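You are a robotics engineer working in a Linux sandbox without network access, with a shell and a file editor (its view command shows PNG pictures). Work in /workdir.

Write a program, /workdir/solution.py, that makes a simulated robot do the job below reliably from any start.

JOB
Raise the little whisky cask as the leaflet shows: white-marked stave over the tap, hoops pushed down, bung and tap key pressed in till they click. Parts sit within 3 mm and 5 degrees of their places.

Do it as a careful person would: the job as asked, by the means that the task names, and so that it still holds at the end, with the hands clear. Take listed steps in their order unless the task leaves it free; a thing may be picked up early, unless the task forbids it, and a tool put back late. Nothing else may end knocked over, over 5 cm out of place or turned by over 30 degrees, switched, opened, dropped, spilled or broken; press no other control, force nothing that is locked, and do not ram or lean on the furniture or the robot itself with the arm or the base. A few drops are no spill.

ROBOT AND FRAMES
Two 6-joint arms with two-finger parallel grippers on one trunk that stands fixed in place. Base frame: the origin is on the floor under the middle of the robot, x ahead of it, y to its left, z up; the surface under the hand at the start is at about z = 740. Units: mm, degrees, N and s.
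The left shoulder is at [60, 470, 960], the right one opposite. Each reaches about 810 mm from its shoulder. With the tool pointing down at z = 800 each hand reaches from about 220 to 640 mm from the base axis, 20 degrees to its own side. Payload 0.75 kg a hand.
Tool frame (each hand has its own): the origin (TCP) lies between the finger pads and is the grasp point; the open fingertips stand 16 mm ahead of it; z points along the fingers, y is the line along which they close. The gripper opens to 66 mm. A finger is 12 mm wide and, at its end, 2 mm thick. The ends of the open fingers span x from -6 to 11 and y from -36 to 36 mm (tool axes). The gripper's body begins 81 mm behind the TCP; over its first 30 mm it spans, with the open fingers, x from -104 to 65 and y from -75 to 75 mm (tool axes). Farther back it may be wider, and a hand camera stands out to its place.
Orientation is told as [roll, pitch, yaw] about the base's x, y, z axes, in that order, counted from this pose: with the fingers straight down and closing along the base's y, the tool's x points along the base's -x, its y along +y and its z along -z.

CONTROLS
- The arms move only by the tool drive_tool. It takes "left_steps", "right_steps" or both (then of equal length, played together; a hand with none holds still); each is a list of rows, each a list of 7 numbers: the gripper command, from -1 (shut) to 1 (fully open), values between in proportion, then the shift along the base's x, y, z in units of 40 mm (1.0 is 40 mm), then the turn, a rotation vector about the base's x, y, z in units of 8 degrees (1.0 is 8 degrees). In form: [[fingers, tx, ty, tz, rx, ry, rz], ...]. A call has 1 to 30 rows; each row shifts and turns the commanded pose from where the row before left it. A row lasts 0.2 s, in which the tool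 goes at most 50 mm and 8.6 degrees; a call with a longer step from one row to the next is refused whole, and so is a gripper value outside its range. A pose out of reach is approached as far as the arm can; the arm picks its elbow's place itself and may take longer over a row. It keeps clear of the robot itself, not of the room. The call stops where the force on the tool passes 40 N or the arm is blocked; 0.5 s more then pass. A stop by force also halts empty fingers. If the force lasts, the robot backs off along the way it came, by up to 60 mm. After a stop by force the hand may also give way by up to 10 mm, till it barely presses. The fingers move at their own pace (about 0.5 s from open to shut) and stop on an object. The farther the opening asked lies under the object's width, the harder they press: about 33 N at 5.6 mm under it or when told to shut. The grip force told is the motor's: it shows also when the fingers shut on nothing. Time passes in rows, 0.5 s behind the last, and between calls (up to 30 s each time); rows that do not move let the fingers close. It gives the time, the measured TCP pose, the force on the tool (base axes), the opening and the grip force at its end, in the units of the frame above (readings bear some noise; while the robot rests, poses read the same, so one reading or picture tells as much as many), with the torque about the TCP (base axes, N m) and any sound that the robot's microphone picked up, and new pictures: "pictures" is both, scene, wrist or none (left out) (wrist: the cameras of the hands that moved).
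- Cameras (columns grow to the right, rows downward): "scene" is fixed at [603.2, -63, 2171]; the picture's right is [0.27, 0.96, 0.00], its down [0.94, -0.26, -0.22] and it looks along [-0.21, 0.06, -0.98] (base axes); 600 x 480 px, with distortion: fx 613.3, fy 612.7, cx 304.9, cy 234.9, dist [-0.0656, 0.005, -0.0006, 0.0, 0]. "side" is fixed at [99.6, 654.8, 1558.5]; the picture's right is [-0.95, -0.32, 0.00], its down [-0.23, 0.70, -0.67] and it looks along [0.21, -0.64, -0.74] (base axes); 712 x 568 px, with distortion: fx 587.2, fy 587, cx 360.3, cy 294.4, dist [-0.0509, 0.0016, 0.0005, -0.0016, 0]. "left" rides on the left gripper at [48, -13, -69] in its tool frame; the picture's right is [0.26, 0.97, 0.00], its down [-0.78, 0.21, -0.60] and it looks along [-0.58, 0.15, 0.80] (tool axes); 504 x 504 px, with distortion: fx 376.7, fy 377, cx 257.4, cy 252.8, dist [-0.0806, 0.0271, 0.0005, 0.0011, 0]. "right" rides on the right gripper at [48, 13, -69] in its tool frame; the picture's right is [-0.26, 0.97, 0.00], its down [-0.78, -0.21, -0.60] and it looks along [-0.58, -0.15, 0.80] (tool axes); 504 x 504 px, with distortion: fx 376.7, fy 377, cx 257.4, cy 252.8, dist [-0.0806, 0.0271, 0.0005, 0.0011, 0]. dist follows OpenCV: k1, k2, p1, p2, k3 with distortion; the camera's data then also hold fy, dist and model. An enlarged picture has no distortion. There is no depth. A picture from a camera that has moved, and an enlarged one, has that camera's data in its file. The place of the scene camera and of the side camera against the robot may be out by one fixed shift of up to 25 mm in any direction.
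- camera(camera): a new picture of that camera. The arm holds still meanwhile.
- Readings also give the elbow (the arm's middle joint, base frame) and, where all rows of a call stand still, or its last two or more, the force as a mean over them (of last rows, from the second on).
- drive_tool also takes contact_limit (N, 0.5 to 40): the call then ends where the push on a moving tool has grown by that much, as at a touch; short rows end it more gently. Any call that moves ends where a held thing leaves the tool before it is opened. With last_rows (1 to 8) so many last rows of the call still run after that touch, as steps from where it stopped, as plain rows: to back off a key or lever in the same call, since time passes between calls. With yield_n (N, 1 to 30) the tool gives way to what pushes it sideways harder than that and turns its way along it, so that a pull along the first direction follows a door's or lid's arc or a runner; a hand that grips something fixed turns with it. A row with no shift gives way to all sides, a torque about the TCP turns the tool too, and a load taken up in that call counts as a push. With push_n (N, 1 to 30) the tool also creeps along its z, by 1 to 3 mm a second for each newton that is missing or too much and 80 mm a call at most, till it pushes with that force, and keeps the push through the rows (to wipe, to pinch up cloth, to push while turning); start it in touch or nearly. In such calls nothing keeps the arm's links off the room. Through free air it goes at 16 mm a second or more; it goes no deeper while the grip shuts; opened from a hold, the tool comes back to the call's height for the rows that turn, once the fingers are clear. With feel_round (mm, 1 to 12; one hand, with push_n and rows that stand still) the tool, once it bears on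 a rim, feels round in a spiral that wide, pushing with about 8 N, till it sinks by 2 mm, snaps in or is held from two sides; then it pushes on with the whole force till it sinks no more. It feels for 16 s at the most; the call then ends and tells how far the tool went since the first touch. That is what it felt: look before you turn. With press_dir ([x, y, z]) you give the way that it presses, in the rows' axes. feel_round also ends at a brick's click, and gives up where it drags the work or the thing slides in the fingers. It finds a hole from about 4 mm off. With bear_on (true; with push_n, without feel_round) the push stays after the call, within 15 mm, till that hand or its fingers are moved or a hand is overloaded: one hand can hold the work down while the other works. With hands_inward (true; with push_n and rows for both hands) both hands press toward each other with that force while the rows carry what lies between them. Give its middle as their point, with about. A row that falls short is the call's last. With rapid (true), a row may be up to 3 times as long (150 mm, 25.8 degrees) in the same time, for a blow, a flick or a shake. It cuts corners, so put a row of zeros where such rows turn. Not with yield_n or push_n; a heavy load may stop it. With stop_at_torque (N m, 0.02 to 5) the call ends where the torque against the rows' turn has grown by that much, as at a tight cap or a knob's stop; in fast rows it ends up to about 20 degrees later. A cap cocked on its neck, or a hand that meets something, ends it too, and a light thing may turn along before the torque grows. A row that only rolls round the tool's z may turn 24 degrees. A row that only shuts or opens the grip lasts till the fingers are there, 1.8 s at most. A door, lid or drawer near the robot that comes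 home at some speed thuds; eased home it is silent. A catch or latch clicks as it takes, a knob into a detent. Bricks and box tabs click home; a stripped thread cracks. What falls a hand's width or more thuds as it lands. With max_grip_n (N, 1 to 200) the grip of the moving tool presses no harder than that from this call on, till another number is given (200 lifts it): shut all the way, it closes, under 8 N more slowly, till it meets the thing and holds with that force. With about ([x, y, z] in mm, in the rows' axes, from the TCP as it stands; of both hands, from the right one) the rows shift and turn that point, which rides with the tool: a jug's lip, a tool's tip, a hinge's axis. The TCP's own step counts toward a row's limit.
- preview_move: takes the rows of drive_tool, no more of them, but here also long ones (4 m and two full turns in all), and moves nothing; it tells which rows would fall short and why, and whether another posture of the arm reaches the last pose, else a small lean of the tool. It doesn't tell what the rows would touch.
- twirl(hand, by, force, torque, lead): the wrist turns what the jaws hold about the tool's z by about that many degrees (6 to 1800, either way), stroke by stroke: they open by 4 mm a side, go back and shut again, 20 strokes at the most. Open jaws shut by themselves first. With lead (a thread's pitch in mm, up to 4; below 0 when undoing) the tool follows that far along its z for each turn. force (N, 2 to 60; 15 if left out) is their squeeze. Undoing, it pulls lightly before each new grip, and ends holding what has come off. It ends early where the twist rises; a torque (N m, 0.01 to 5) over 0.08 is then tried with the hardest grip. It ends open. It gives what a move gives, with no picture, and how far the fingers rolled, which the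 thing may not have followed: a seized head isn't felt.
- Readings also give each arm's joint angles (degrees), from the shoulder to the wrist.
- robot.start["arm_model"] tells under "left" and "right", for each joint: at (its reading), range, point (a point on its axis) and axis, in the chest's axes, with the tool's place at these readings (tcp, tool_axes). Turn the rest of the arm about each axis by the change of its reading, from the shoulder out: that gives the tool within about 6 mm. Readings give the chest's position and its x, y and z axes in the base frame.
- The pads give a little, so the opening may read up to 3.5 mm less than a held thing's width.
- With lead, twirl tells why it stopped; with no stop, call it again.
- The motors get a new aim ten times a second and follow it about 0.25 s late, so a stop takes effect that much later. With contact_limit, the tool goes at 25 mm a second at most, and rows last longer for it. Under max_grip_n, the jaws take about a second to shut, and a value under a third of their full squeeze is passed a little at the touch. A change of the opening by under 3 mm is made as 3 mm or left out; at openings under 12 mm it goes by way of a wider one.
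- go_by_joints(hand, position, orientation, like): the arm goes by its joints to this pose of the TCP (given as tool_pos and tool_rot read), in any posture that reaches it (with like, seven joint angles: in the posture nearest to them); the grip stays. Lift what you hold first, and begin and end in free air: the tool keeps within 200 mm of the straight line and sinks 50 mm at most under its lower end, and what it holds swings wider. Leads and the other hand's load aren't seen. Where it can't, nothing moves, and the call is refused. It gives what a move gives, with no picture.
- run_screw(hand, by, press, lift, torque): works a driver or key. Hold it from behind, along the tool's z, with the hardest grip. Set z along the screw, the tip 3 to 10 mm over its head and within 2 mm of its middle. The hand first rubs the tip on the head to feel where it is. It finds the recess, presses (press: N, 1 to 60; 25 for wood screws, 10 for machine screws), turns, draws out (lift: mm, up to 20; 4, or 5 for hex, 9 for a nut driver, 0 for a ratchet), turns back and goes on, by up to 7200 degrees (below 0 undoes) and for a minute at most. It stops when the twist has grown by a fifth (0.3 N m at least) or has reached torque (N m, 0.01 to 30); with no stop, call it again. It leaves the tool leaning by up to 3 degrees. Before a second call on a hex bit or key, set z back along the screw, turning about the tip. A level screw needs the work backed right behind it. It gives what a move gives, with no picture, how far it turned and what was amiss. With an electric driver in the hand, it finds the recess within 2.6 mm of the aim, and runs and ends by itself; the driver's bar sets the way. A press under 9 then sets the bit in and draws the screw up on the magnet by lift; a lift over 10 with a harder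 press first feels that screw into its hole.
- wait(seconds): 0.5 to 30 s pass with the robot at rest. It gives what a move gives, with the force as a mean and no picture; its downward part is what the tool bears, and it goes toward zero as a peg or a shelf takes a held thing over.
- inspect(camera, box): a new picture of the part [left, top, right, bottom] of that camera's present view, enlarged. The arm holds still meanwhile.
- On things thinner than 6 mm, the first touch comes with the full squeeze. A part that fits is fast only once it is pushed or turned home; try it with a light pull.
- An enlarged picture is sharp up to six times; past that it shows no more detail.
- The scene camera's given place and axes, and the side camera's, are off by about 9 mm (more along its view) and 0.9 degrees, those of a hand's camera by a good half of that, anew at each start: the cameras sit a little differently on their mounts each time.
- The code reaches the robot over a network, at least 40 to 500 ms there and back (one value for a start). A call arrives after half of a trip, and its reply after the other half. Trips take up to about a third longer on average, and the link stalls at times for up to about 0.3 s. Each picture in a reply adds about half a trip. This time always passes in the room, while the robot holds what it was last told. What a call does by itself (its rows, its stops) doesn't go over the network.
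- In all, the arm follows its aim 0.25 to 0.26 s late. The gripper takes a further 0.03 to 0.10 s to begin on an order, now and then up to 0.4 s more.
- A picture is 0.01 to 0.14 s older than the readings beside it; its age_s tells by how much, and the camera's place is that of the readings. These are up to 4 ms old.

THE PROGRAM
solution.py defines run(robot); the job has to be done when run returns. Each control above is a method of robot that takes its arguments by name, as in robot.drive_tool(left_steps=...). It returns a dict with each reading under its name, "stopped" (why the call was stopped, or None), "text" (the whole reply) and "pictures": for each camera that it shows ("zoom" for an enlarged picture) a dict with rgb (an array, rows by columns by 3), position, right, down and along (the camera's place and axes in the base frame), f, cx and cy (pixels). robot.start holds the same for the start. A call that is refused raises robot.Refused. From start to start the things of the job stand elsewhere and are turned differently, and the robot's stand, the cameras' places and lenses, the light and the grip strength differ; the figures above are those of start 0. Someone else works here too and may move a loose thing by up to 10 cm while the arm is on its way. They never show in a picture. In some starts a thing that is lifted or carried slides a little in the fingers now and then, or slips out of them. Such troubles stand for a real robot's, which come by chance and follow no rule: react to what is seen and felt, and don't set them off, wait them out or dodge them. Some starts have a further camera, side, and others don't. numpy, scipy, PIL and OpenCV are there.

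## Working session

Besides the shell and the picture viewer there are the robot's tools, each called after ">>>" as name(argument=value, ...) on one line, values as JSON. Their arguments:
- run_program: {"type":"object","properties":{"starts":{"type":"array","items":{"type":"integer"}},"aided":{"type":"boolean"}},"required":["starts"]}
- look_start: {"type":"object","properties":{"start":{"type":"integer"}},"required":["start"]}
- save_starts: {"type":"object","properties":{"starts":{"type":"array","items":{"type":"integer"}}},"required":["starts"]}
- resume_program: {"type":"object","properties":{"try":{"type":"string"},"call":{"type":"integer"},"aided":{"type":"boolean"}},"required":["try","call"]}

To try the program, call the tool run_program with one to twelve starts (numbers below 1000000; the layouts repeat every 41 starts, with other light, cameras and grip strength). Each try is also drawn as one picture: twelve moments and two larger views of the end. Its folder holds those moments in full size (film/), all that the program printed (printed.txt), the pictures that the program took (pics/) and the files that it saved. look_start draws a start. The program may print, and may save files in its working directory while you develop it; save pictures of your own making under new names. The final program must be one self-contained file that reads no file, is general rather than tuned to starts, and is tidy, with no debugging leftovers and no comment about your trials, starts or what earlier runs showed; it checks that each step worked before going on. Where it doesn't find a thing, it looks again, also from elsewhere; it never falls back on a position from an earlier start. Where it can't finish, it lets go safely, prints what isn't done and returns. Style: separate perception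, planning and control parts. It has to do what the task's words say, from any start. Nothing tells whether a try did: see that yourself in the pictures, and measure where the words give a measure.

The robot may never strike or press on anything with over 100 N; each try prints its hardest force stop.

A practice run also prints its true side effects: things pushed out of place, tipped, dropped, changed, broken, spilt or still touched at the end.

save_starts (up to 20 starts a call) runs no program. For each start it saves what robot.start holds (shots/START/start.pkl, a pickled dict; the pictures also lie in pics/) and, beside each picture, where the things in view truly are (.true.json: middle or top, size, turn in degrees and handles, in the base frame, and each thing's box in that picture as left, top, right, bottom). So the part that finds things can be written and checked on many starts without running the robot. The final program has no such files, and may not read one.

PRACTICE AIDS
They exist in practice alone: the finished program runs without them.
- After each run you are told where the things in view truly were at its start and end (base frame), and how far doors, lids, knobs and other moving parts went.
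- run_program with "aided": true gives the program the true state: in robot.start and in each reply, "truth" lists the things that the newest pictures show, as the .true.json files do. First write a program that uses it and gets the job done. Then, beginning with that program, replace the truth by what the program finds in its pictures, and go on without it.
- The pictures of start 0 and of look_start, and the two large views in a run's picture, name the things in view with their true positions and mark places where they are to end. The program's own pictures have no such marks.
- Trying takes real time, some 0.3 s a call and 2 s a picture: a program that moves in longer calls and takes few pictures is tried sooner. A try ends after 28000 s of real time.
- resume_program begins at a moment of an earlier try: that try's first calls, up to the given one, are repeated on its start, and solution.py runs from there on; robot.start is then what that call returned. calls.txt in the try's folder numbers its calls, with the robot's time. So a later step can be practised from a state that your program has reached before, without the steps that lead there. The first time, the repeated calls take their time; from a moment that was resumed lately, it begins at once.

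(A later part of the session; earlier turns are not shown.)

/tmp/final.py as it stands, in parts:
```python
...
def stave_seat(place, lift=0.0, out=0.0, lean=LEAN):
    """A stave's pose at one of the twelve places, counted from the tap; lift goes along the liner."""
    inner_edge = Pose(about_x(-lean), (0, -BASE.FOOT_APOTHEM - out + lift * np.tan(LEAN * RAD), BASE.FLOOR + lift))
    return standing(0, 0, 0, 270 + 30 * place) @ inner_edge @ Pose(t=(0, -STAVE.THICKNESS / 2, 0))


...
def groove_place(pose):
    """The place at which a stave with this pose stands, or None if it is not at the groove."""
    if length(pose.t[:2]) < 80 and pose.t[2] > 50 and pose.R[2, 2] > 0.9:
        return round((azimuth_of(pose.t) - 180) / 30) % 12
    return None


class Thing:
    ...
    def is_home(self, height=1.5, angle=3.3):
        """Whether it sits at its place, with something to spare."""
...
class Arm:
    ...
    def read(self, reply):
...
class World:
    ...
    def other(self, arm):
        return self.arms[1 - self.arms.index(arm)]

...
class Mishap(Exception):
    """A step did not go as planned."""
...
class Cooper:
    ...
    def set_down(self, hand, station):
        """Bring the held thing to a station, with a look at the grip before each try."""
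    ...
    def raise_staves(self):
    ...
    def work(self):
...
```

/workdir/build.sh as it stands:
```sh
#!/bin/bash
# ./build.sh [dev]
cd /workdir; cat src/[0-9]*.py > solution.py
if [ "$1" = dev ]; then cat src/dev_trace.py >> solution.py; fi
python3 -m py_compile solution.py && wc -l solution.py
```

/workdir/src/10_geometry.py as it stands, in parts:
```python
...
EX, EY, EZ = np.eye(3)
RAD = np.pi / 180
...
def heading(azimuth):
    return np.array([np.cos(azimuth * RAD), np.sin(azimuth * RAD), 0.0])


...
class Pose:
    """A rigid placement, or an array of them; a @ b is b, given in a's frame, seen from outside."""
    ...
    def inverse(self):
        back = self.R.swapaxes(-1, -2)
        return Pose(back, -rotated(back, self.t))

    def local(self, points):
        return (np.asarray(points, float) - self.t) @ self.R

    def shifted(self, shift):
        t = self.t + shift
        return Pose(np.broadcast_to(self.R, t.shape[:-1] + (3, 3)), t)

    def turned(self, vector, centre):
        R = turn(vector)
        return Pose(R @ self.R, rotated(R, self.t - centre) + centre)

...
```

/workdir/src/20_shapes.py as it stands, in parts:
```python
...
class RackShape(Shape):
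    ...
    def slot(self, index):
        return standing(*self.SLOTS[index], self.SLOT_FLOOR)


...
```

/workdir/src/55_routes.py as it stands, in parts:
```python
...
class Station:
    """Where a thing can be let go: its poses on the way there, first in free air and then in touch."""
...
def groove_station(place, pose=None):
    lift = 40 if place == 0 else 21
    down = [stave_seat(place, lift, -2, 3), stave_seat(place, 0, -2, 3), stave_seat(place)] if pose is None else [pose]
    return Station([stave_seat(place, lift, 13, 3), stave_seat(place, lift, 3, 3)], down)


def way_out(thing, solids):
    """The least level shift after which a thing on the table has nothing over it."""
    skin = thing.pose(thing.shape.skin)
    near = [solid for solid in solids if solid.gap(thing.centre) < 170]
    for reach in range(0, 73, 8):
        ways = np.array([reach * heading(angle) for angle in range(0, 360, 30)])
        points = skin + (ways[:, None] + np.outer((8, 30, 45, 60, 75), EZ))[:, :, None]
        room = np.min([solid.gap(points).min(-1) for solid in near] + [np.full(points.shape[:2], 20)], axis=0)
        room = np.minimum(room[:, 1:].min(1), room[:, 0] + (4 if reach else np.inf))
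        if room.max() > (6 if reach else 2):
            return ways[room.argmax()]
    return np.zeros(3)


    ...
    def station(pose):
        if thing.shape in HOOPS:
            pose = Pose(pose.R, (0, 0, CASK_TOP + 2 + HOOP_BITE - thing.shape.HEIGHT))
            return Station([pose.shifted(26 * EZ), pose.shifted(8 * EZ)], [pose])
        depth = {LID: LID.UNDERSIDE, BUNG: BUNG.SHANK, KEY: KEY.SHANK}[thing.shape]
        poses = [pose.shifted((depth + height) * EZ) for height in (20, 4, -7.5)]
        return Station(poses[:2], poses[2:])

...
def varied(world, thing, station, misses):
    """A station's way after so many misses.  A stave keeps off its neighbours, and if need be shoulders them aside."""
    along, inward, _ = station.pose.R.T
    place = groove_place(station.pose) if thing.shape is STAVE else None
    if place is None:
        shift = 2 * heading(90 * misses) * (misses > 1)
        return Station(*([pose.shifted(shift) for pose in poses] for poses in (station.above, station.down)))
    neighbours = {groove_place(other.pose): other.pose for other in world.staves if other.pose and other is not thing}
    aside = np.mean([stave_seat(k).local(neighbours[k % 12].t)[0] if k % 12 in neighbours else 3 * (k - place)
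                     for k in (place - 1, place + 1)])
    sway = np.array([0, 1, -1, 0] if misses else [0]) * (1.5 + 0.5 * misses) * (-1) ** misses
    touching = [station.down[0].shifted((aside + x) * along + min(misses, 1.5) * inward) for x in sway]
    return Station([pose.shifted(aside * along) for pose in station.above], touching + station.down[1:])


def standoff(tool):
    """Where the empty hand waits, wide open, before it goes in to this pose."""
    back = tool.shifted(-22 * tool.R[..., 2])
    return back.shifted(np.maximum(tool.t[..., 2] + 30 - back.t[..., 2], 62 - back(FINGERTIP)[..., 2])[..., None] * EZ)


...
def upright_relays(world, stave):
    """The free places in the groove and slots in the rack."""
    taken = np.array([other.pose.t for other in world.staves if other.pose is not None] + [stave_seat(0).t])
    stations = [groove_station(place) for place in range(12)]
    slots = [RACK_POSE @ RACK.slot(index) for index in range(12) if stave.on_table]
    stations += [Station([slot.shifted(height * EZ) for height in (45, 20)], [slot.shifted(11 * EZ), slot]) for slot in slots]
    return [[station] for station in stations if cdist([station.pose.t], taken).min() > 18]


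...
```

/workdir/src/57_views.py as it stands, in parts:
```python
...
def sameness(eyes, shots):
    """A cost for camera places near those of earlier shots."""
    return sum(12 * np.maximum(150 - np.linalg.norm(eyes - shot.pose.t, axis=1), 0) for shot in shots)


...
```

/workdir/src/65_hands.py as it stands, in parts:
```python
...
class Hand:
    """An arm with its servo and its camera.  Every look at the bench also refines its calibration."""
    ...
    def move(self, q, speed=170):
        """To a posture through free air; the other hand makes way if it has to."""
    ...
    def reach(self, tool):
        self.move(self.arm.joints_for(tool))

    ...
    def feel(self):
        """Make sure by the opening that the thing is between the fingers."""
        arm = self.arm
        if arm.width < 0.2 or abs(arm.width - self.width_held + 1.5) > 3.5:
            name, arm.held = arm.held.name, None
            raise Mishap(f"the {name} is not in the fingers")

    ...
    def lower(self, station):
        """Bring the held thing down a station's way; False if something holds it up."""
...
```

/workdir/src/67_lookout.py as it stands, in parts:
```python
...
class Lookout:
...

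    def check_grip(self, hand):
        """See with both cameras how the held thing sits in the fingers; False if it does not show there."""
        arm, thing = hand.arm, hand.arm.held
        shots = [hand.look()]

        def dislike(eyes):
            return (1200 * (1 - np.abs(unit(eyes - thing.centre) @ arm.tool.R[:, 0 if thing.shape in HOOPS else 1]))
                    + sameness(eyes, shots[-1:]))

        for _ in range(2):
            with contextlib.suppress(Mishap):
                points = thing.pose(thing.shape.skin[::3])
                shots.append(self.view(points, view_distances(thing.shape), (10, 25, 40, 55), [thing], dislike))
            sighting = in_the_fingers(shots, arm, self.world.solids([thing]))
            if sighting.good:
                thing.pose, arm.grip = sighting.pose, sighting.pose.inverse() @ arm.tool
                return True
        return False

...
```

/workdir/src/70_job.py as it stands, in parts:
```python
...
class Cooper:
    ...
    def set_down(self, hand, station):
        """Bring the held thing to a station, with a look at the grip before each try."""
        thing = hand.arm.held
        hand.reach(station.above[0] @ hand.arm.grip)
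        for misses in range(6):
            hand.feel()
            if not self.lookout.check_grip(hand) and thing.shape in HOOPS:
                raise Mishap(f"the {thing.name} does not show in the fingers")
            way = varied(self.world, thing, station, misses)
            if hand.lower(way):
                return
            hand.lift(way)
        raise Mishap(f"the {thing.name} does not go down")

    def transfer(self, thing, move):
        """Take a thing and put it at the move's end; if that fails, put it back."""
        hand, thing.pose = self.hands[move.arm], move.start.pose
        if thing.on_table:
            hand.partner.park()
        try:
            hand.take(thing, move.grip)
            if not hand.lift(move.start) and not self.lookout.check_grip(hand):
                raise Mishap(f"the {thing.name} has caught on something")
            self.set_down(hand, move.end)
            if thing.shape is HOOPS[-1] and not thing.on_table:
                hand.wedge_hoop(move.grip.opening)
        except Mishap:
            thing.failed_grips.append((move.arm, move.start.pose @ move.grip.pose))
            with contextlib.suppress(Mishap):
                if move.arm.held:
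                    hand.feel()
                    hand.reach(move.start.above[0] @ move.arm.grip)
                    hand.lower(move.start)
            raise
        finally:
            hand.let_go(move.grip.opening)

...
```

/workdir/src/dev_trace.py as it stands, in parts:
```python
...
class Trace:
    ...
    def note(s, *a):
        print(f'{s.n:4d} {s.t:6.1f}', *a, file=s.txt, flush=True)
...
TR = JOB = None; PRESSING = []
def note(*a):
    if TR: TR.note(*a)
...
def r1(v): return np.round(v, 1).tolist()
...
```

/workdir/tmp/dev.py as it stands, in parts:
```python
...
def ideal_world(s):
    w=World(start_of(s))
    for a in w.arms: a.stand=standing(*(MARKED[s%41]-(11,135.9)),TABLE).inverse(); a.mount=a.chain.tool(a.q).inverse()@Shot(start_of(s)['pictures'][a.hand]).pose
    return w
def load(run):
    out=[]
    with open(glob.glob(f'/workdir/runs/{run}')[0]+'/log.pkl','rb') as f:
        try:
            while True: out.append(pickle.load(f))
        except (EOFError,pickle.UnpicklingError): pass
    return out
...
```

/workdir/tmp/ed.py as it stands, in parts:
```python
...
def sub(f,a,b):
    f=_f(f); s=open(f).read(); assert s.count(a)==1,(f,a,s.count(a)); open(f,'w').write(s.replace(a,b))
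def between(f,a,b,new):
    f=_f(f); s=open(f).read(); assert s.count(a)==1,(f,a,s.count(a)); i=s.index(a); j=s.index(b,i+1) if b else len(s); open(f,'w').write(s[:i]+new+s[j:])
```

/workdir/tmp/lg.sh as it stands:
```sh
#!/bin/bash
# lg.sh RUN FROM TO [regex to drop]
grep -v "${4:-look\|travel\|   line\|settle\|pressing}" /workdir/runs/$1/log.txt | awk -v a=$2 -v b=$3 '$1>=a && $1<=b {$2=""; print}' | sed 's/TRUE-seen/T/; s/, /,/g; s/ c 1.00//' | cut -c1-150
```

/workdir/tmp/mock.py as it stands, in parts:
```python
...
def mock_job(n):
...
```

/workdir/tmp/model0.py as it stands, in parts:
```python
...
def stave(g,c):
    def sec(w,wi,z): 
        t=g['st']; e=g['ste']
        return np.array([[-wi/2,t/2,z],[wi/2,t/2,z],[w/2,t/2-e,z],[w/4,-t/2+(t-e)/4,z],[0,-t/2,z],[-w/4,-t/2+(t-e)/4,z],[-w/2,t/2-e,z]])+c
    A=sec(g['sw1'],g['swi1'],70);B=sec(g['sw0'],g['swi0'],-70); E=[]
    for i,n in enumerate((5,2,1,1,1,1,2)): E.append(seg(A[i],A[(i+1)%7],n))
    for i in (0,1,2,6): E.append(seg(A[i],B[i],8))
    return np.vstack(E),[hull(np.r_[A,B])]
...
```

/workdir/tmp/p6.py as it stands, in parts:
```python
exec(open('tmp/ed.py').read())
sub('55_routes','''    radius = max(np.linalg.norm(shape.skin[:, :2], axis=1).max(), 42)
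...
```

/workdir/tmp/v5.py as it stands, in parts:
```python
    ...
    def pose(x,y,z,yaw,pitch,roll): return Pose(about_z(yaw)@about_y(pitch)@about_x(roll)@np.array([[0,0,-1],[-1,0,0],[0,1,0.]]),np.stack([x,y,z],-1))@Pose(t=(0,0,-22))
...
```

View /workdir/tmp/a.png

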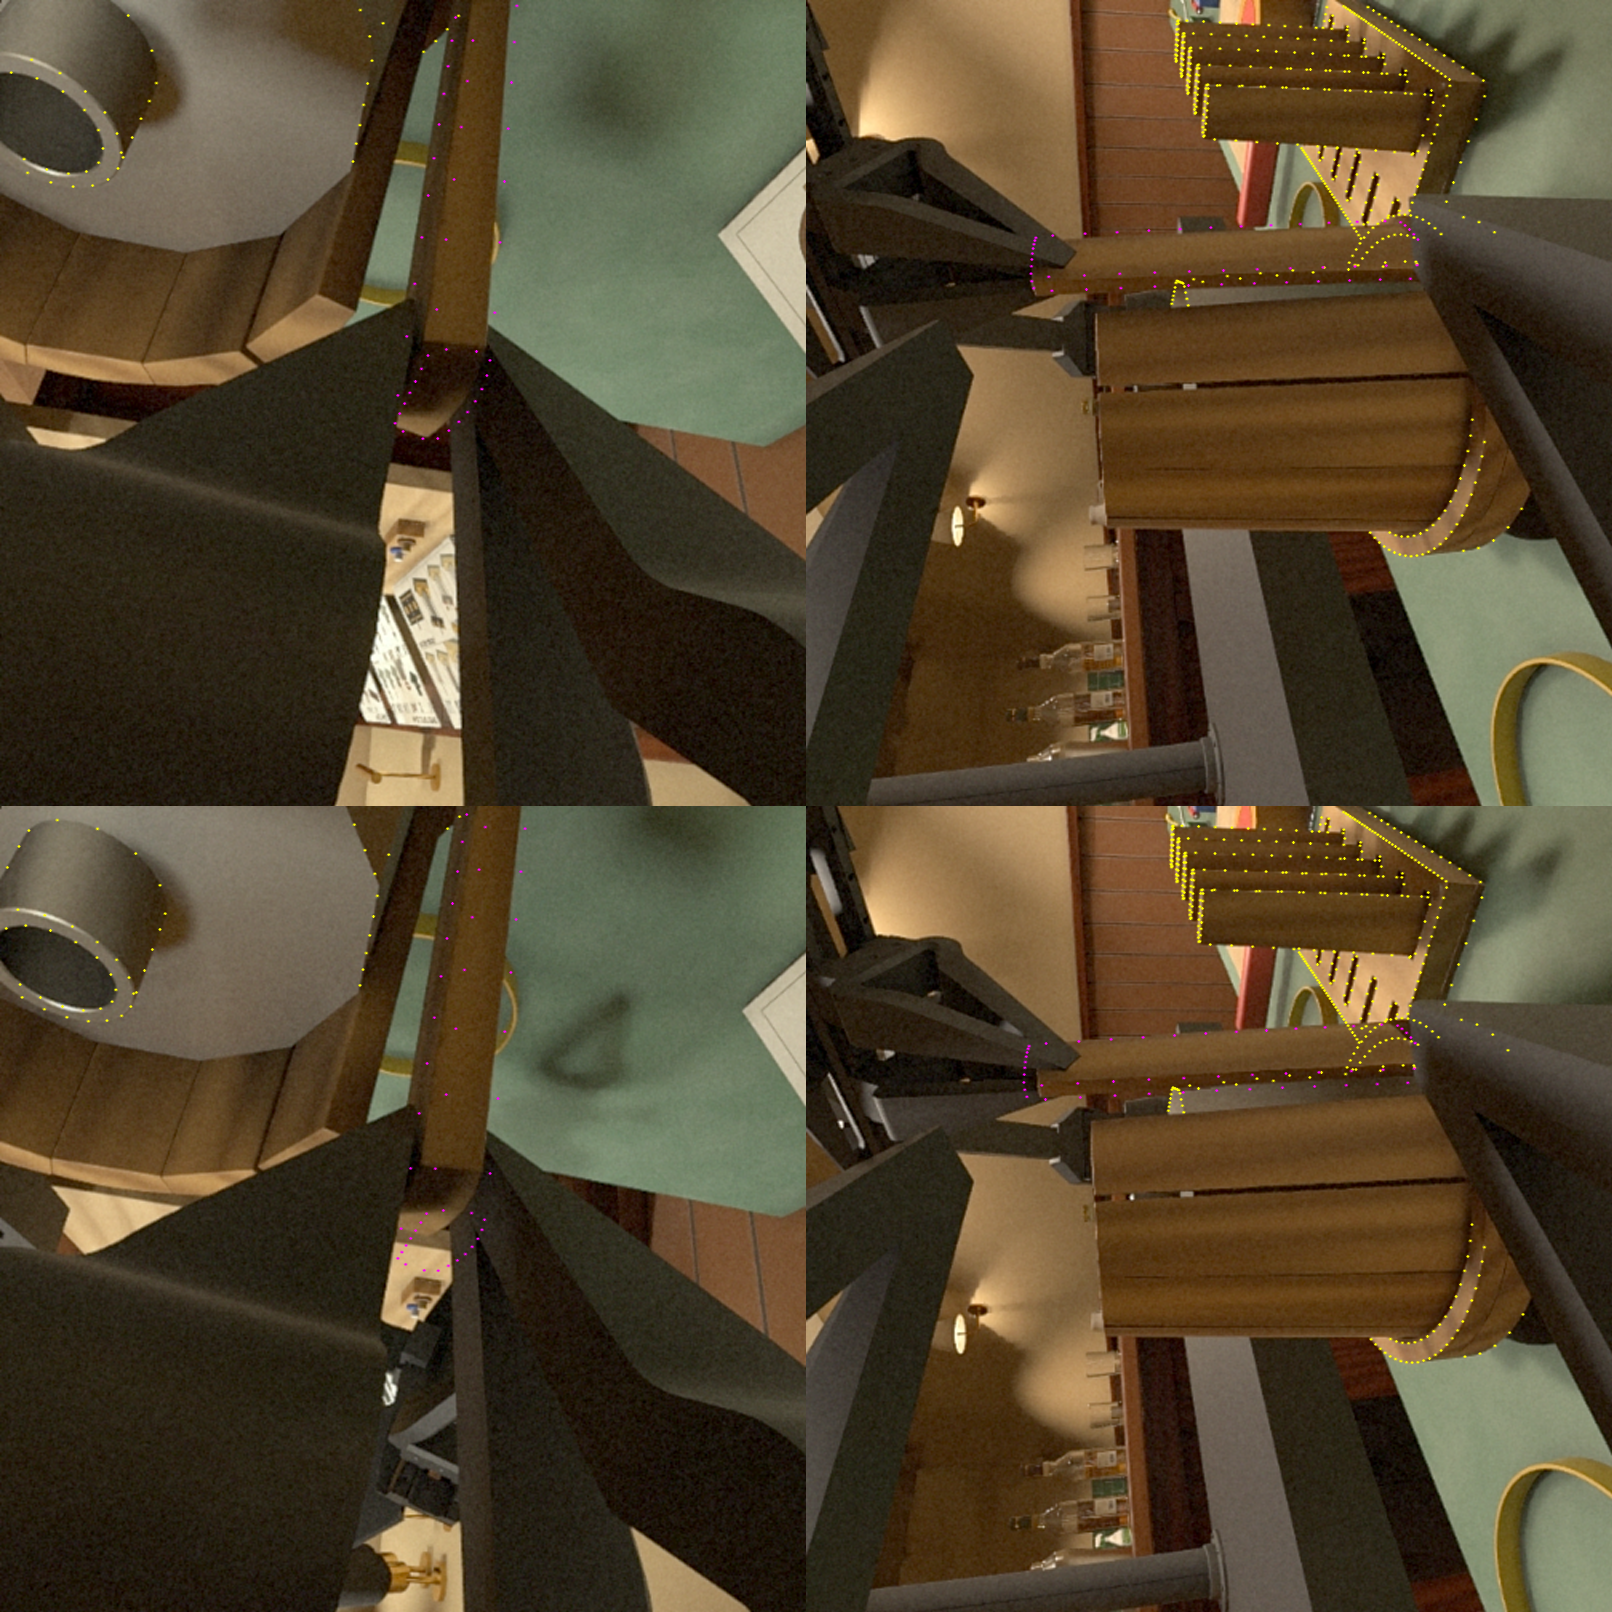

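```bash
cd /workdir && cat tmp/ed.py && python3 - <<'E'
exec(open('tmp/ed.py').read())
sub('67_','''    def check_grip(self, hand):
        """See with both cameras how the held thing sits in the fingers; False if it does not show there."""''',
'''    def check_grip(self, hand, earlier=()):
        """See with both cameras how the held thing sits in the fingers; the shots, or none if it does not show there."""''')
sub('67_','''+ sameness(eyes, shots[-1:]))''','''+ sameness(eyes, [shots[-1], *earlier]))''')
sub('67_','''sighting.pose.inverse() @ arm.tool
                return True
        return False''','''sighting.pose.inverse() @ arm.tool
                return shots
        return []''')
sub('70_','''        """Bring the held thing to a station, with a look at the grip before each try."""
        thing = hand.arm.held
''','''        """Bring the held thing to a station, with a look at the grip from another side before each try."""
        thing, seen = hand.arm.held, []
''')
sub('70_','''            if not self.lookout.check_grip(hand) and thing.shape in HOOPS:
                raise Mishap(f"the {thing.name} does not show in the fingers")
            way = varied(self.world, thing, station, misses)
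''','''            shots = self.lookout.check_grip(hand, seen[-2:])
            if not shots and thing.shape in HOOPS:
                raise Mishap(f"the {thing.name} does not show in the fingers")
            seen += shots[-1:]
            way = varied(self.world, thing, station, misses)
''')
sub('70_','''    def transfer(self, thing, move):''','''    def put_back(self, hand, station):
        """Bring the held thing back to where it was taken; a stave has to find its slot or the groove again."""
        hand.feel()
        if hand.arm.held.shape is STAVE and station.pose.R[2, 2] > 0.9:
            place = groove_place(station.pose)
            self.set_down(hand, slot_station(station.pose) if place is None else groove_station(place))
        else:
            hand.reach(station.above[0] @ hand.arm.grip)
            hand.lower(station)

    def transfer(self, thing, move):''')
sub('70_','''                    hand.feel()
                    hand.reach(move.start.above[0] @ move.arm.grip)
                    hand.lower(move.start)
''','''                    self.put_back(hand, move.start)
''')
sub('55_','''def way_out(thing, solids):''','''def slot_station(pose):
    return Station([pose.shifted(height * EZ) for height in (45, 20)], [pose.shifted(11 * EZ), pose])


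def way_out(thing, solids):''')
sub('55_','''    slots = [RACK_POSE @ RACK.slot(index) for index in range(12) if stave.on_table]
    stations += [Station([slot.shifted(height * EZ) for height in (45, 20)], [slot.shifted(11 * EZ), slot]) for slot in slots]
''','''    stations += [slot_station(RACK_POSE @ RACK.slot(index)) for index in range(12) if stave.on_table]
''')
E
grep -h "lowered False" -B12 runs/03[3]_start*/log.txt runs/026_start*/log.txt runs/024_start*/log.txt | grep "TAKE\|lowered False" | cut -c1-110 | head -40; for d in runs/0{24,26,33}_start*; do awk -v d=$(basename $d) '/TAKE/{t=$4" "$5" "$7" "$9} /lowered False/{if (t ~ /stave/) print d, $1, t, $5,$6,$7,$8,$9,$10}' $d/log.txt; done
```

```text
import glob as _g
def _f(f): return (_g.glob(f'/workdir/src/{f}*.py') or ['/workdir/'+f])[0]
def sub(f,a,b):
    f=_f(f); s=open(f).read(); assert s.count(a)==1,(f,a,s.count(a)); open(f,'w').write(s.replace(a,b))
def between(f,a,b,new):
    f=_f(f); s=open(f).read(); assert s.count(a)==1,(f,a,s.count(a)); i=s.index(a); j=s.index(b,i+1) if b else len(s); open(f,'w').write(s[:i]+new+s[j:])
 766 1543.4  lowered False [1.0, 1.8, 6.4, -0.0, -1.2, 0.4]
 776 1556.3  lowered False [0.6, 1.0, 5.4, 0.3, -1.2, 0.3]
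 793 1545.2  lowered False [1.3, 1.4, 3.6, 0.6, -0.4, -0.1]
 802 1556.5  lowered False [1.0, 1.7, 3.6, 0.6, -0.2, -0.3]
 735 1355.4  lowered False [1.7, 2.2, 4.1, 0.8, -0.5, 0.1]
 806 1609.4  lowered False [0.6, -0.5, 4.0, -0.5, -0.5, -0.0]
 835 1541.9  lowered False [0.7, 0.9, 5.8, 0.1, -0.3, -0.1]
 681 1285.3  lowered False [1.0, 1.6, 3.6, 0.6, -0.2, 0.3]
 725 1412.1  lowered False [0.3, 1.6, 3.8, 0.7, -0.1, 0.0]
 789 1524.0  lowered False [0.7, 0.8, 5.5, -0.1, -0.5, 0.1]
 142  269.1  lowered False [5.2, -1.1, 4.6, 1.3, -0.9, -0.2]
 155  283.9  lowered False [4.9, 0.6, 4.4, 1.4, -0.9, -0.1]
 170  300.0  lowered False [4.2, 0.8, 4.5, 1.6, -0.7, -0.0]
 189  321.2  lowered False [4.2, 0.3, 4.1, 1.7, -0.8, -0.0]
 649 1223.5  lowered False [1.2, 2.4, 4.0, 0.9, -0.5, -0.1]
 711 1335.9  lowered False [0.8, 0.7, 6.0, -0.0, -0.6, -0.0]
024_start49 142 left stave3>3 24 5 [5.2, -1.1, 4.6, 1.3, -0.9, -0.2]
024_start49 155 left stave3>3 24 5 [4.9, 0.6, 4.4, 1.4, -0.9, -0.1]
024_start49 170 left stave3>3 24 5 [4.2, 0.8, 4.5, 1.6, -0.7, -0.0]
024_start49 189 left stave3>3 24 5 [4.2, 0.3, 4.1, 1.7, -0.8, -0.0]
```

```bash
cd /workdir && tmp/lg.sh 024_start49 105 222 'pressing' | grep -v "settle\|travel" | cut -c1-130 | head -100; sed -n '/^class Base/,/^class Rack/p' src/20_shapes.py | head -50; sed -n '/^class Stave/,/^class Hoop/p' src/20_shapes.py | head -40
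```

```text
106  line left err [0.1,0.3,-0.5] F [0.8,0.0,2.1] w 20.5
107  shut 7.8
108  line left err [0.5,0.6,-2.2] F [0.0,-0.1,-2.6] w 7.8
110  look left True miss 0.3 doubt 0.3
112  look right True miss 1.1 doubt 0.7
112  in_fingers 2 sup 0.89 n 95 [-0.9,-0.8,0.0,-0.3,0.4,-0.6]
113  line left err [0.5,0.5,-0.4] F [-3.2,3.5,-1.0] w 7.8
114  line left err [0.4,0.4,-1.1] F [4.9,-4.6,0.3] w 7.8
119  line left err [-1.4,-2.0,-0.3] F [3.7,-4.7,0.4] w 7.8
120  line left err [-1.0,-1.3,1.0] F [0.0,-1.2,4.3] w 7.8
121  line left err [0.4,-0.9,1.3] F [3.5,-4.0,0.4] w 7.8
121  lowered True [0.4,-0.7,0.1,0.1,0.0,0.1]
123  line left err [1.1,0.7,-1.7] F [0.8,-1.9,-2.7] w 19.8
125  look left True miss 0.2 doubt 0.3
125  at_rest stave2>1 1 sup 0.88 n 25 home[1.4,-0.1,-0.0,-0.1,-0.0,-0.0]
125  at_rest stave1>2 1 sup 0.79 n 29 home[1.7,-0.1,0.0,-0.0,0.0,0.1]
125  TAKE left stave3>3 grip 24 slant 5 [75.0,172.9,5.0] yaw 0 tilt 0
127  look left True miss 0.3 doubt 0.3
127  at_rest stave3>3 1 sup 0.98 n 48 [75.1,172.7,5.0] yaw -1 tilt 0
129  line left err [0.6,0.8,-0.3] F [0.2,-0.2,2.1] w 20.1
132  shut 7.8
133  line left err [0.4,0.1,0.1] F [0.2,0.1,-3.1] w 7.8
135  look left True miss 0.4 doubt 0.3
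137  look right True miss 1.1 doubt 0.7
137  in_fingers 2 sup 0.88 n 75 [-2.8,-0.5,-0.3,-0.0,3.0,0.3]
138  line left err [1.3,0.8,-0.5] F [5.1,-4.8,0.9] w 7.8
139  line left err [-0.0,-0.4,0.5] F [4.7,-5.2,0.0] w 7.8
140  line left err [-1.0,-1.9,0.7] F [4.8,-5.3,0.6] w 7.8
141  line left err [2.8,-1.3,5.9] F [1.8,-1.5,14.0] w 7.8
142  line left err [3.1,-1.3,6.6] F [1.7,-0.9,13.5] w 7.8
142  lowered False [5.2,-1.1,4.6,1.3,-0.9,-0.2]
143  line left err [0.8,1.1,-1.4] F [-3.9,4.4,-1.9] w 7.8
144  line left err [-0.3,0.2,-1.9] F [-2.8,3.7,-1.3] w 7.8
145  look left True miss 0.2 doubt 0.3
147  look right True miss 0.8 doubt 0.7
147  in_fingers 2 sup 0.86 n 72 [-0.4,0.7,-0.3,0.1,0.2,-0.0]
148  line left err [-0.8,-0.0,-2.1] F [1.8,-2.1,-2.0] w 7.8
149  line left err [-0.3,-0.2,-0.7] F [4.8,-5.3,1.0] w 7.8
150  line left err [-1.4,-2.3,-0.2] F [4.5,-6.0,0.2] w 7.8
151  line left err [-0.9,-1.0,0.1] F [4.3,-6.0,0.0] w 7.8
152  line left err [-0.6,-0.8,-0.4] F [-4.4,3.3,-1.6] w 7.8
153  line left err [0.2,-0.7,-0.8] F [4.6,-4.9,-0.3] w 7.8
154  line left err [2.4,0.3,5.7] F [1.8,-1.8,12.9] w 7.8
155  line left err [2.7,0.1,6.4] F [1.7,-1.0,13.8] w 7.8
155  lowered False [4.9,0.6,4.4,1.4,-0.9,-0.1]
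156  line left err [-0.2,0.6,-2.3] F [-4.9,4.8,-2.1] w 7.8
157  line left err [-1.0,0.1,-2.5] F [-3.8,3.7,-0.9] w 7.8
158  look left True miss 0.3 doubt 0.3
160  look right True miss 0.7 doubt 0.7
160  in_fingers 2 sup 0.90 n 72 [-0.1,-1.2,0.1,-0.4,0.1,0.5]
161  line left err [-0.4,0.3,-1.2] F [2.3,-2.4,-2.3] w 7.8
162  line left err [-0.3,0.6,-1.4] F [4.3,-5.5,-0.2] w 7.8
165  line left err [-1.0,-2.6,-0.0] F [5.2,-6.0,0.6] w 7.8
166  line left err [-1.6,-2.4,0.3] F [-3.4,2.2,-1.8] w 7.8
167  line left err [-0.7,-1.2,0.1] F [5.6,-5.4,-0.2] w 7.8
168  line left err [-2.0,-1.9,-0.2] F [-4.1,1.4,-0.6] w 7.8
169  line left err [2.0,0.2,5.9] F [-0.6,1.1,8.1] w 7.8
170  line left err [2.4,-0.0,6.5] F [1.1,-0.2,11.6] w 7.8
170  lowered False [4.2,0.8,4.5,1.6,-0.7,-0.0]
171  line left err [-0.7,2.5,-1.8] F [-4.2,3.7,-1.3] w 7.8
172  line left err [0.2,3.0,-1.9] F [-4.5,4.2,-2.0] w 7.8
173  look left True miss 0.3 doubt 0.3
175  look right True miss 0.5 doubt 0.6
175  in_fingers 2 sup 0.89 n 73 [0.7,-1.0,-0.0,-0.5,-0.3,0.0]
176  line left err [0.9,1.9,-1.7] F [-3.3,3.4,-1.6] w 7.8
178  line left err [1.1,1.1,-1.5] F [5.9,-5.4,1.0] w 7.8
184  line left err [-1.7,-3.3,0.8] F [5.8,-6.2,0.3] w 7.8
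185  line left err [-0.6,-1.8,0.5] F [4.6,-5.6,0.8] w 7.8
186  line left err [-2.5,-2.4,0.8] F [-3.9,2.9,-1.4] w 7.8
187  line left err [0.5,-2.3,0.9] F [5.7,-6.2,-0.7] w 7.8
188  line left err [1.8,-0.9,5.5] F [1.9,-2.2,11.0] w 7.8
189  line left err [2.1,-1.0,6.2] F [1.0,-1.6,13.0] w 7.8
189  lowered False [4.2,0.3,4.1,1.7,-0.8,-0.0]
190  line left err [0.7,1.0,-0.7] F [-3.4,3.5,-2.7] w 7.8
191  line left err [-0.2,1.6,-1.7] F [-2.9,3.8,-1.4] w 7.8
192  look left True miss 0.4 doubt 0.3
194  look right True miss 0.3 doubt 0.6
194  in_fingers 2 sup 0.89 n 73 [0.7,-0.2,-0.1,-0.0,-0.3,0.2]
195  line left err [0.4,1.2,-1.6] F [-3.1,3.4,-1.4] w 7.8
196  line left err [0.1,1.8,-1.3] F [4.3,-6.0,-0.2] w 7.8
199  line left err [-1.2,-2.4,0.3] F [5.4,-5.8,1.1] w 7.8
200  line left err [-1.9,-2.4,-0.5] F [-3.8,2.7,-1.7] w 7.8
201  line left err [-0.2,-1.6,0.2] F [5.2,-6.2,-0.2] w 7.8
202  line left err [-3.6,-1.4,0.0] F [-3.4,1.7,-1.2] w 7.8
203  line left err [0.3,-0.8,1.2] F [0.9,-2.2,5.1] w 7.8
204  line left err [0.4,-0.2,1.4] F [5.6,-5.8,1.4] w 7.8
204  lowered True [1.1,0.1,0.2,0.1,-0.2,0.1]
206  line left err [0.7,1.7,-2.6] F [0.3,0.6,-2.3] w 19.8
208  look left True miss 0.4 doubt 0.3
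208  at_rest stave1>2 1 sup 0.89 n 19 home[0.8,-0.2,-0.0,0.3,-0.0,0.4]
208  at_rest stave3>3 1 sup 0.95 n 20 home[3.5,-0.0,-0.0,0.0,0.0,-0.3]
208  TAKE left stave3>3 grip 26 slant 5 home[3.5,-0.0,-0.0,0.0,0.0,-0.3]
210  look left True miss 0.4 doubt 0.3
210  at_rest stave3>3 1 sup 0.91 n 22 home[3.4,0.0,0.0,-0.0,0.0,-0.5]
212  line left err [1.2,2.2,0.6] F [0.3,-0.7,1.9] w 20.5
216  shut 7.8
217  line left err [1.2,0.3,-1.0] F [-2.5,3.6,-0.8] w 7.8
218  line left err [0.1,0.0,-0.6] F [-5.0,4.3,-2.6] w 7.8
220  look left True miss 0.3 doubt 0.3
222  look right True miss 0.3 doubt 0.6
class BaseShape(Shape):
    """The stand with its groove, the twelve-sided liner and the tap.  The tap points along +x."""
    FLOOR, RIM, TOP, NECK = 62.2, 71.9, 168.4, 188.1
    FOOT_APOTHEM, TOP_APOTHEM = 57.0, 47.8
    TAP_X, TAP_TOP, TAP_BOTTOM, TAP_RADIUS, PIPE = 89.2, 92.1, 70.1, 10.3, 78.4

    def __init__(self):
        corners = np.array([heading(15 + 30 * k) for k in range(12)]) / np.cos(15 * RAD)
        top = corners * self.TOP_APOTHEM + self.TOP * EZ
        foot = corners * self.FOOT_APOTHEM + self.FLOOR * EZ
        self.fixed_edges = np.vstack(
            [outline(top, 4), outline(foot, 10)] + [line(a, b, 7) for a, b in zip(top, foot)]
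            + [circle(11.8, self.NECK, 20), circle(9.0, self.NECK, 16), circle(11.8, self.TOP, 12),
               circle(77.1, self.RIM, 90), circle(68.7, self.RIM, 72), circle(77.1, 46.6, 40),
               circle(self.TAP_RADIUS, self.TAP_TOP, 24, self.TAP_X), circle(6.3, self.TAP_TOP, 14, self.TAP_X)])
        self.solids = [Solid(np.vstack([top, foot])), drum(11.8, self.TOP, self.NECK), drum(77.1, 0, self.FLOOR, sides=32),
                       drum(self.TAP_RADIUS, self.TAP_BOTTOM, self.TAP_TOP, self.TAP_X),
                       drum(5, 50, self.TAP_BOTTOM, self.TAP_X, 8)]
        self.solids += ring_solids(list(itertools.product((69.3, 77.1), (self.FLOOR, self.RIM))), 12)

    def edges(self, eye):
        across = unit(np.cross(EX, eye - self.PIPE * EZ)) * 4.5
        pipe = [line((57, 0, self.PIPE) + s * across, (77, 0, self.PIPE) + s * across, 5) for s in (-1, 1)]
        return np.vstack([self.fixed_edges, flanks(11.8, self.TOP, self.NECK, eye, 4), *pipe,
                          flanks(self.TAP_RADIUS, self.TAP_BOTTOM, self.TAP_TOP, eye, 4, self.TAP_X)])


class StaveShape(Shape):
    """The origin is in the middle of the foot; z runs to the narrow top, the rounded side faces -y."""
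    LENGTH, THICKNESS, CHEST = 140.0, 9.0, (0, -4.5, 96)

    def __init__(self, paint=0.0):
        def section(outer, inner, z):
            return np.array([[-inner, 4.5, z], [inner, 4.5, z], [outer, -2.4, z], [outer / 2, -4.0, z],
                             [0, -4.5, z], [-outer / 2, -4.0, z], [-outer, -2.4, z]])
        top, foot = section(13.75, 11.6, self.LENGTH), section(16.6, 14.9, 0.0)
        sides = [line(top[k], foot[k], 12) for k in (0, 1, 2, 6)]
        self.fixed_edges = np.vstack([outline(top + paint * np.sign(top), 3.5), outline(foot, 5), *sides])
        self.solids = [Solid(np.vstack([top, foot]))]
        self.skin = np.vstack([top, foot, *[side[:, :3] for side in sides]])
        self.marks = np.outer((0, self.LENGTH), EZ)
        self.rests = [self.tipped(angle, self.THICKNESS / 2) for angle in (-90, 90)]


class StaveTopShape(StaveShape):
    """The long edges of a stave's top: those that its neighbours cannot feign."""

    def edges(self, eye):
        return self.fixed_edges[(self.fixed_edges[:, 2] > self.LENGTH - 0.1) & (np.abs(self.fixed_edges[:, 3]) > 0.8)]

class StaveShape(Shape):
    """The origin is in the middle of the foot; z runs to the narrow top, the rounded side faces -y."""
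    LENGTH, THICKNESS, CHEST = 140.0, 9.0, (0, -4.5, 96)

    def __init__(self, paint=0.0):
        def section(outer, inner, z):
            return np.array([[-inner, 4.5, z], [inner, 4.5, z], [outer, -2.4, z], [outer / 2, -4.0, z],
                             [0, -4.5, z], [-outer / 2, -4.0, z], [-outer, -2.4, z]])
        top, foot = section(13.75, 11.6, self.LENGTH), section(16.6, 14.9, 0.0)
        sides = [line(top[k], foot[k], 12) for k in (0, 1, 2, 6)]
        self.fixed_edges = np.vstack([outline(top + paint * np.sign(top), 3.5), outline(foot, 5), *sides])
        self.solids = [Solid(np.vstack([top, foot]))]
        self.skin = np.vstack([top, foot, *[side[:, :3] for side in sides]])
        self.marks = np.outer((0, self.LENGTH), EZ)
        self.rests = [self.tipped(angle, self.THICKNESS / 2) for angle in (-90, 90)]


class StaveTopShape(StaveShape):
    """The long edges of a stave's top: those that its neighbours cannot feign."""

    def edges(self, eye):
        return self.fixed_edges[(self.fixed_edges[:, 2] > self.LENGTH - 0.1) & (np.abs(self.fixed_edges[:, 3]) > 0.8)]


class RackShape(Shape):
    """The board with two rows of six slots.  The origin is under the first slot."""
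    TOP, SLOT_FLOOR = 21.7, 5.0
    SLOTS = [(64.0 * row, 37.0 * place) for place in range(6) for row in range(2)]

    def __init__(self):
        top = box_corners(-27.9, 92.0, -17.4, 202.7, self.TOP)
        foot = top * (1, 1, 0)
        slots = [outline(box_corners(x - 17.9, x + 17.9, y - 5.6, y + 5.6, self.TOP), 8) for x, y in self.SLOTS]
        self.fixed_edges = np.vstack([outline(top, 5), outline(foot, 12), *slots])
        self.solids = [Solid(np.vstack([top, foot]))]

    def slot(self, index):
        return standing(*self.SLOTS[index], self.SLOT_FLOOR)
```

```bash
cd /workdir && grep -n "def turned" -A6 src/10_geometry.py && python3 - <<'E'
exec(open('tmp/ed.py').read())
between('55_','def varied(world, thing, station, misses):','def standoff(tool):','''def varied(world, thing, station, misses):
    """A station's way after so many misses.

    A stave keeps off its neighbours.  If need be it shoulders them aside, and its foot is swung to land elsewhere.
    """
    along, inward, _ = station.pose.R.T
    place = groove_place(station.pose) if thing.shape is STAVE else None
    if place is None:
        shift = 2 * heading(90 * misses) * (misses > 1)
        return Station(*([pose.shifted(shift) for pose in poses] for poses in (station.above, station.down)))
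    neighbours = {groove_place(other.pose): other.pose for other in world.staves if other.pose and other is not thing}
    aside = np.mean([stave_seat(k).local(neighbours[k % 12].t)[0] if k % 12 in neighbours else 3 * (k - place)
                     for k in (place - 1, place + 1)])
    sway = np.array([0, 1, -1, 0] if misses > 1 else [0]) * (1 + 0.5 * misses) * (-1) ** misses
    touching = [station.down[0].shifted((aside + x) * along + min(misses, 1.5) * inward) for x in sway]
    swung = Pose().turned((0, 1.1, -1.1, 2.2, -2.2, 0)[misses] * np.copysign(1, aside) * EY, STAVE.LENGTH * EZ)
    return Station([pose.shifted(aside * along) @ swung for pose in station.above],
                   [pose @ swung for pose in touching + station.down[1:]])


''')
E
cat > src/dev_extra.py <<'E'
_varied = varied; BIAS = {}
def varied(world, thing, station, misses):
    way = _varied(world, thing, station, misses)
    place = groove_place(station.pose) if thing.shape is STAVE else None
    if place is None or TR.start['left_tool_pos'] == pickle.load(open('/workdir/shots/311/start.pkl', 'rb'))['left_tool_pos']: return way
    rng = np.random.default_rng(int(abs(sum(TR.start['left_tool_pos'])) * 10) + len(BIAS))
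    if misses == 0: BIAS[len(BIAS)] = rng.choice([-1, 1]) * rng.uniform(3, 5.5) * (len(BIAS) in (2, 5, 8, 11))
    b = BIAS[len(BIAS) - 1]
    if b: note(' BIAS', r1(b), 'miss', misses, 'first', r1(station.above[0].local(way.above[0].t)[0]))
    sw = Pose().turned(-b / 140 / RAD * EY, 140 * EZ)
    return Station([p @ sw for p in way.above], [p @ sw for p in way.down])
E
./build.sh dev; python3 - <<'E'
exec(open('/workdir/tmp/dev.py').read())
w=ideal_world(24); th=w.staves[3]; w.staves[0].pose=stave_seat(5).shifted(2*stave_seat(5).R[:,0]); st=groove_station(6)
for m in range(6):
    way=varied(w,th,st,m); print(m,[round(stave_seat(6).local(p.t)[0],1) for p in way.way],[round(stave_seat(6).local(p(140*EZ))[0],1) for p in way.way])
E
```

```text
123:    def turned(self, vector, centre):
124-        R = turn(vector)
125-        return Pose(R @ self.R, rotated(R, self.t - centre) + centre)
126-
127-    def moved(self, step):
128-        """Shifted by step[:3] and turned about its own origin by step[3:]."""
129-        return Pose(turn(step[..., 3:]) @ self.R, self.t + step[..., :3])
2802 solution.py
0 [np.float64(2.5), np.float64(2.5), np.float64(2.5), np.float64(0.0), np.float64(0.0)] [np.float64(2.5), np.float64(2.5), np.float64(2.5), np.float64(0.0), np.float64(0.0)]
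1 [np.float64(-0.2), np.float64(-0.2), np.float64(-0.2), np.float64(-2.7), np.float64(-2.7)] [np.float64(2.5), np.float64(2.5), np.float64(2.5), np.float64(-0.0), np.float64(-0.0)]
2 [np.float64(5.2), np.float64(5.2), np.float64(5.2), np.float64(7.2), np.float64(3.2), np.float64(5.2), np.float64(2.7), np.float64(2.7)] [np.float64(2.5), np.float64(2.5), np.float64(2.5), np.float64(4.5), np.float64(0.5), np.float64(2.5), np.float64(0.0), np.float64(0.0)]
3 [np.float64(-2.9), np.float64(-2.9), np.float64(-2.9), np.float64(-5.4), np.float64(-0.4), np.float64(-2.9), np.float64(-5.4), np.float64(-5.4)] [np.float64(2.5), np.float64(2.5), np.float64(2.5), np.float64(-0.0), np.float64(5.0), np.float64(2.5), np.float64(-0.0), np.float64(-0.0)]
4 [np.float64(7.9), np.float64(7.9), np.float64(7.9), np.float64(10.9), np.float64(4.9), np.float64(7.9), np.float64(5.4), np.float64(5.4)] [np.float64(2.5), np.float64(2.5), np.float64(2.5), np.float64(5.5), np.float64(-0.5), np.float64(2.5), np.float64(-0.0), np.float64(0.0)]
5 [np.float64(2.5), np.float64(2.5), np.float64(2.5), np.float64(-1.0), np.float64(6.0), np.float64(2.5), np.float64(0.0), np.float64(0.0)] [np.float64(2.5), np.float64(2.5), np.float64(2.5), np.float64(-1.0), np.float64(6.0), np.float64(2.5), np.float64(0.0), np.float64(0.0)]
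```

>>> save_starts(starts=[311])

```text
shots/311: start.pkl, pics/000_scene.true.json, pics/000_right.true.json, pics/000_left.true.json, pics/000_side.true.json
```

```bash
cd /workdir && python3 - <<'E'
exec(open('tmp/ed.py').read())
sub('55_','if misses > 1 else [0]) * (1 + 0.5 * misses)','if misses else [0]) * (1.5 + 0.5 * misses)')
E
./build.sh dev; cat > tmp/k2.py <<'E'
import sys; sys.argv=['x','-r']
__name__='m'; exec(open('/workdir/tmp/mock.py').read())
robot,job=mock_job(24)
_lower=Hand.lower; C=[0]
def lower(self,st):
    r=_lower(self,st); C[0]+=1; ok=not(3<=C[0]<=9); print('lower',C[0],self.arm.hand,st.pose.t,r,ok); return r and ok
Hand.lower=lower
job.to_do=job.to_do[:2]; job.work(); job.order=job.order[:4]; job.raise_staves(); print([s.is_home() for s,_ in job.order],LOG)
E
timeout 300 python3 tmp/k2.py
```

```text
2802 solution.py
lower 1 left [-61.48   0.    62.59] True True
lower 2 left [-30.74 -53.25  62.59] True True
lower 3 right [ 53.25 -30.74  62.59] True False
lower 4 right [ 51.9  -33.07  62.62] True False
lower 5 right [ 54.59 -28.41  62.62] True False
lower 6 right [ 50.55 -35.39  62.69] True False
lower 7 right [ 55.93 -26.08  62.69] True False
lower 8 right [ 53.25 -30.74  62.59] True False
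lower 9 right [-30.74 -53.25  62.59] True False
lower 10 right [-33.07 -51.9   62.62] True True
Trying again: the stave does not go down
lower 11 right [ 53.25 -30.74  62.59] True True
lower 12 left [-30.74 -53.25  62.59] True True
lower 13 right [ 30.74 -53.25  62.59] True True
lower 14 left [ -0.   -61.48  62.59] True True
[np.True_, np.True_, np.True_, np.True_] ['s', 's', 's', 's', 's', 's', 's']
```

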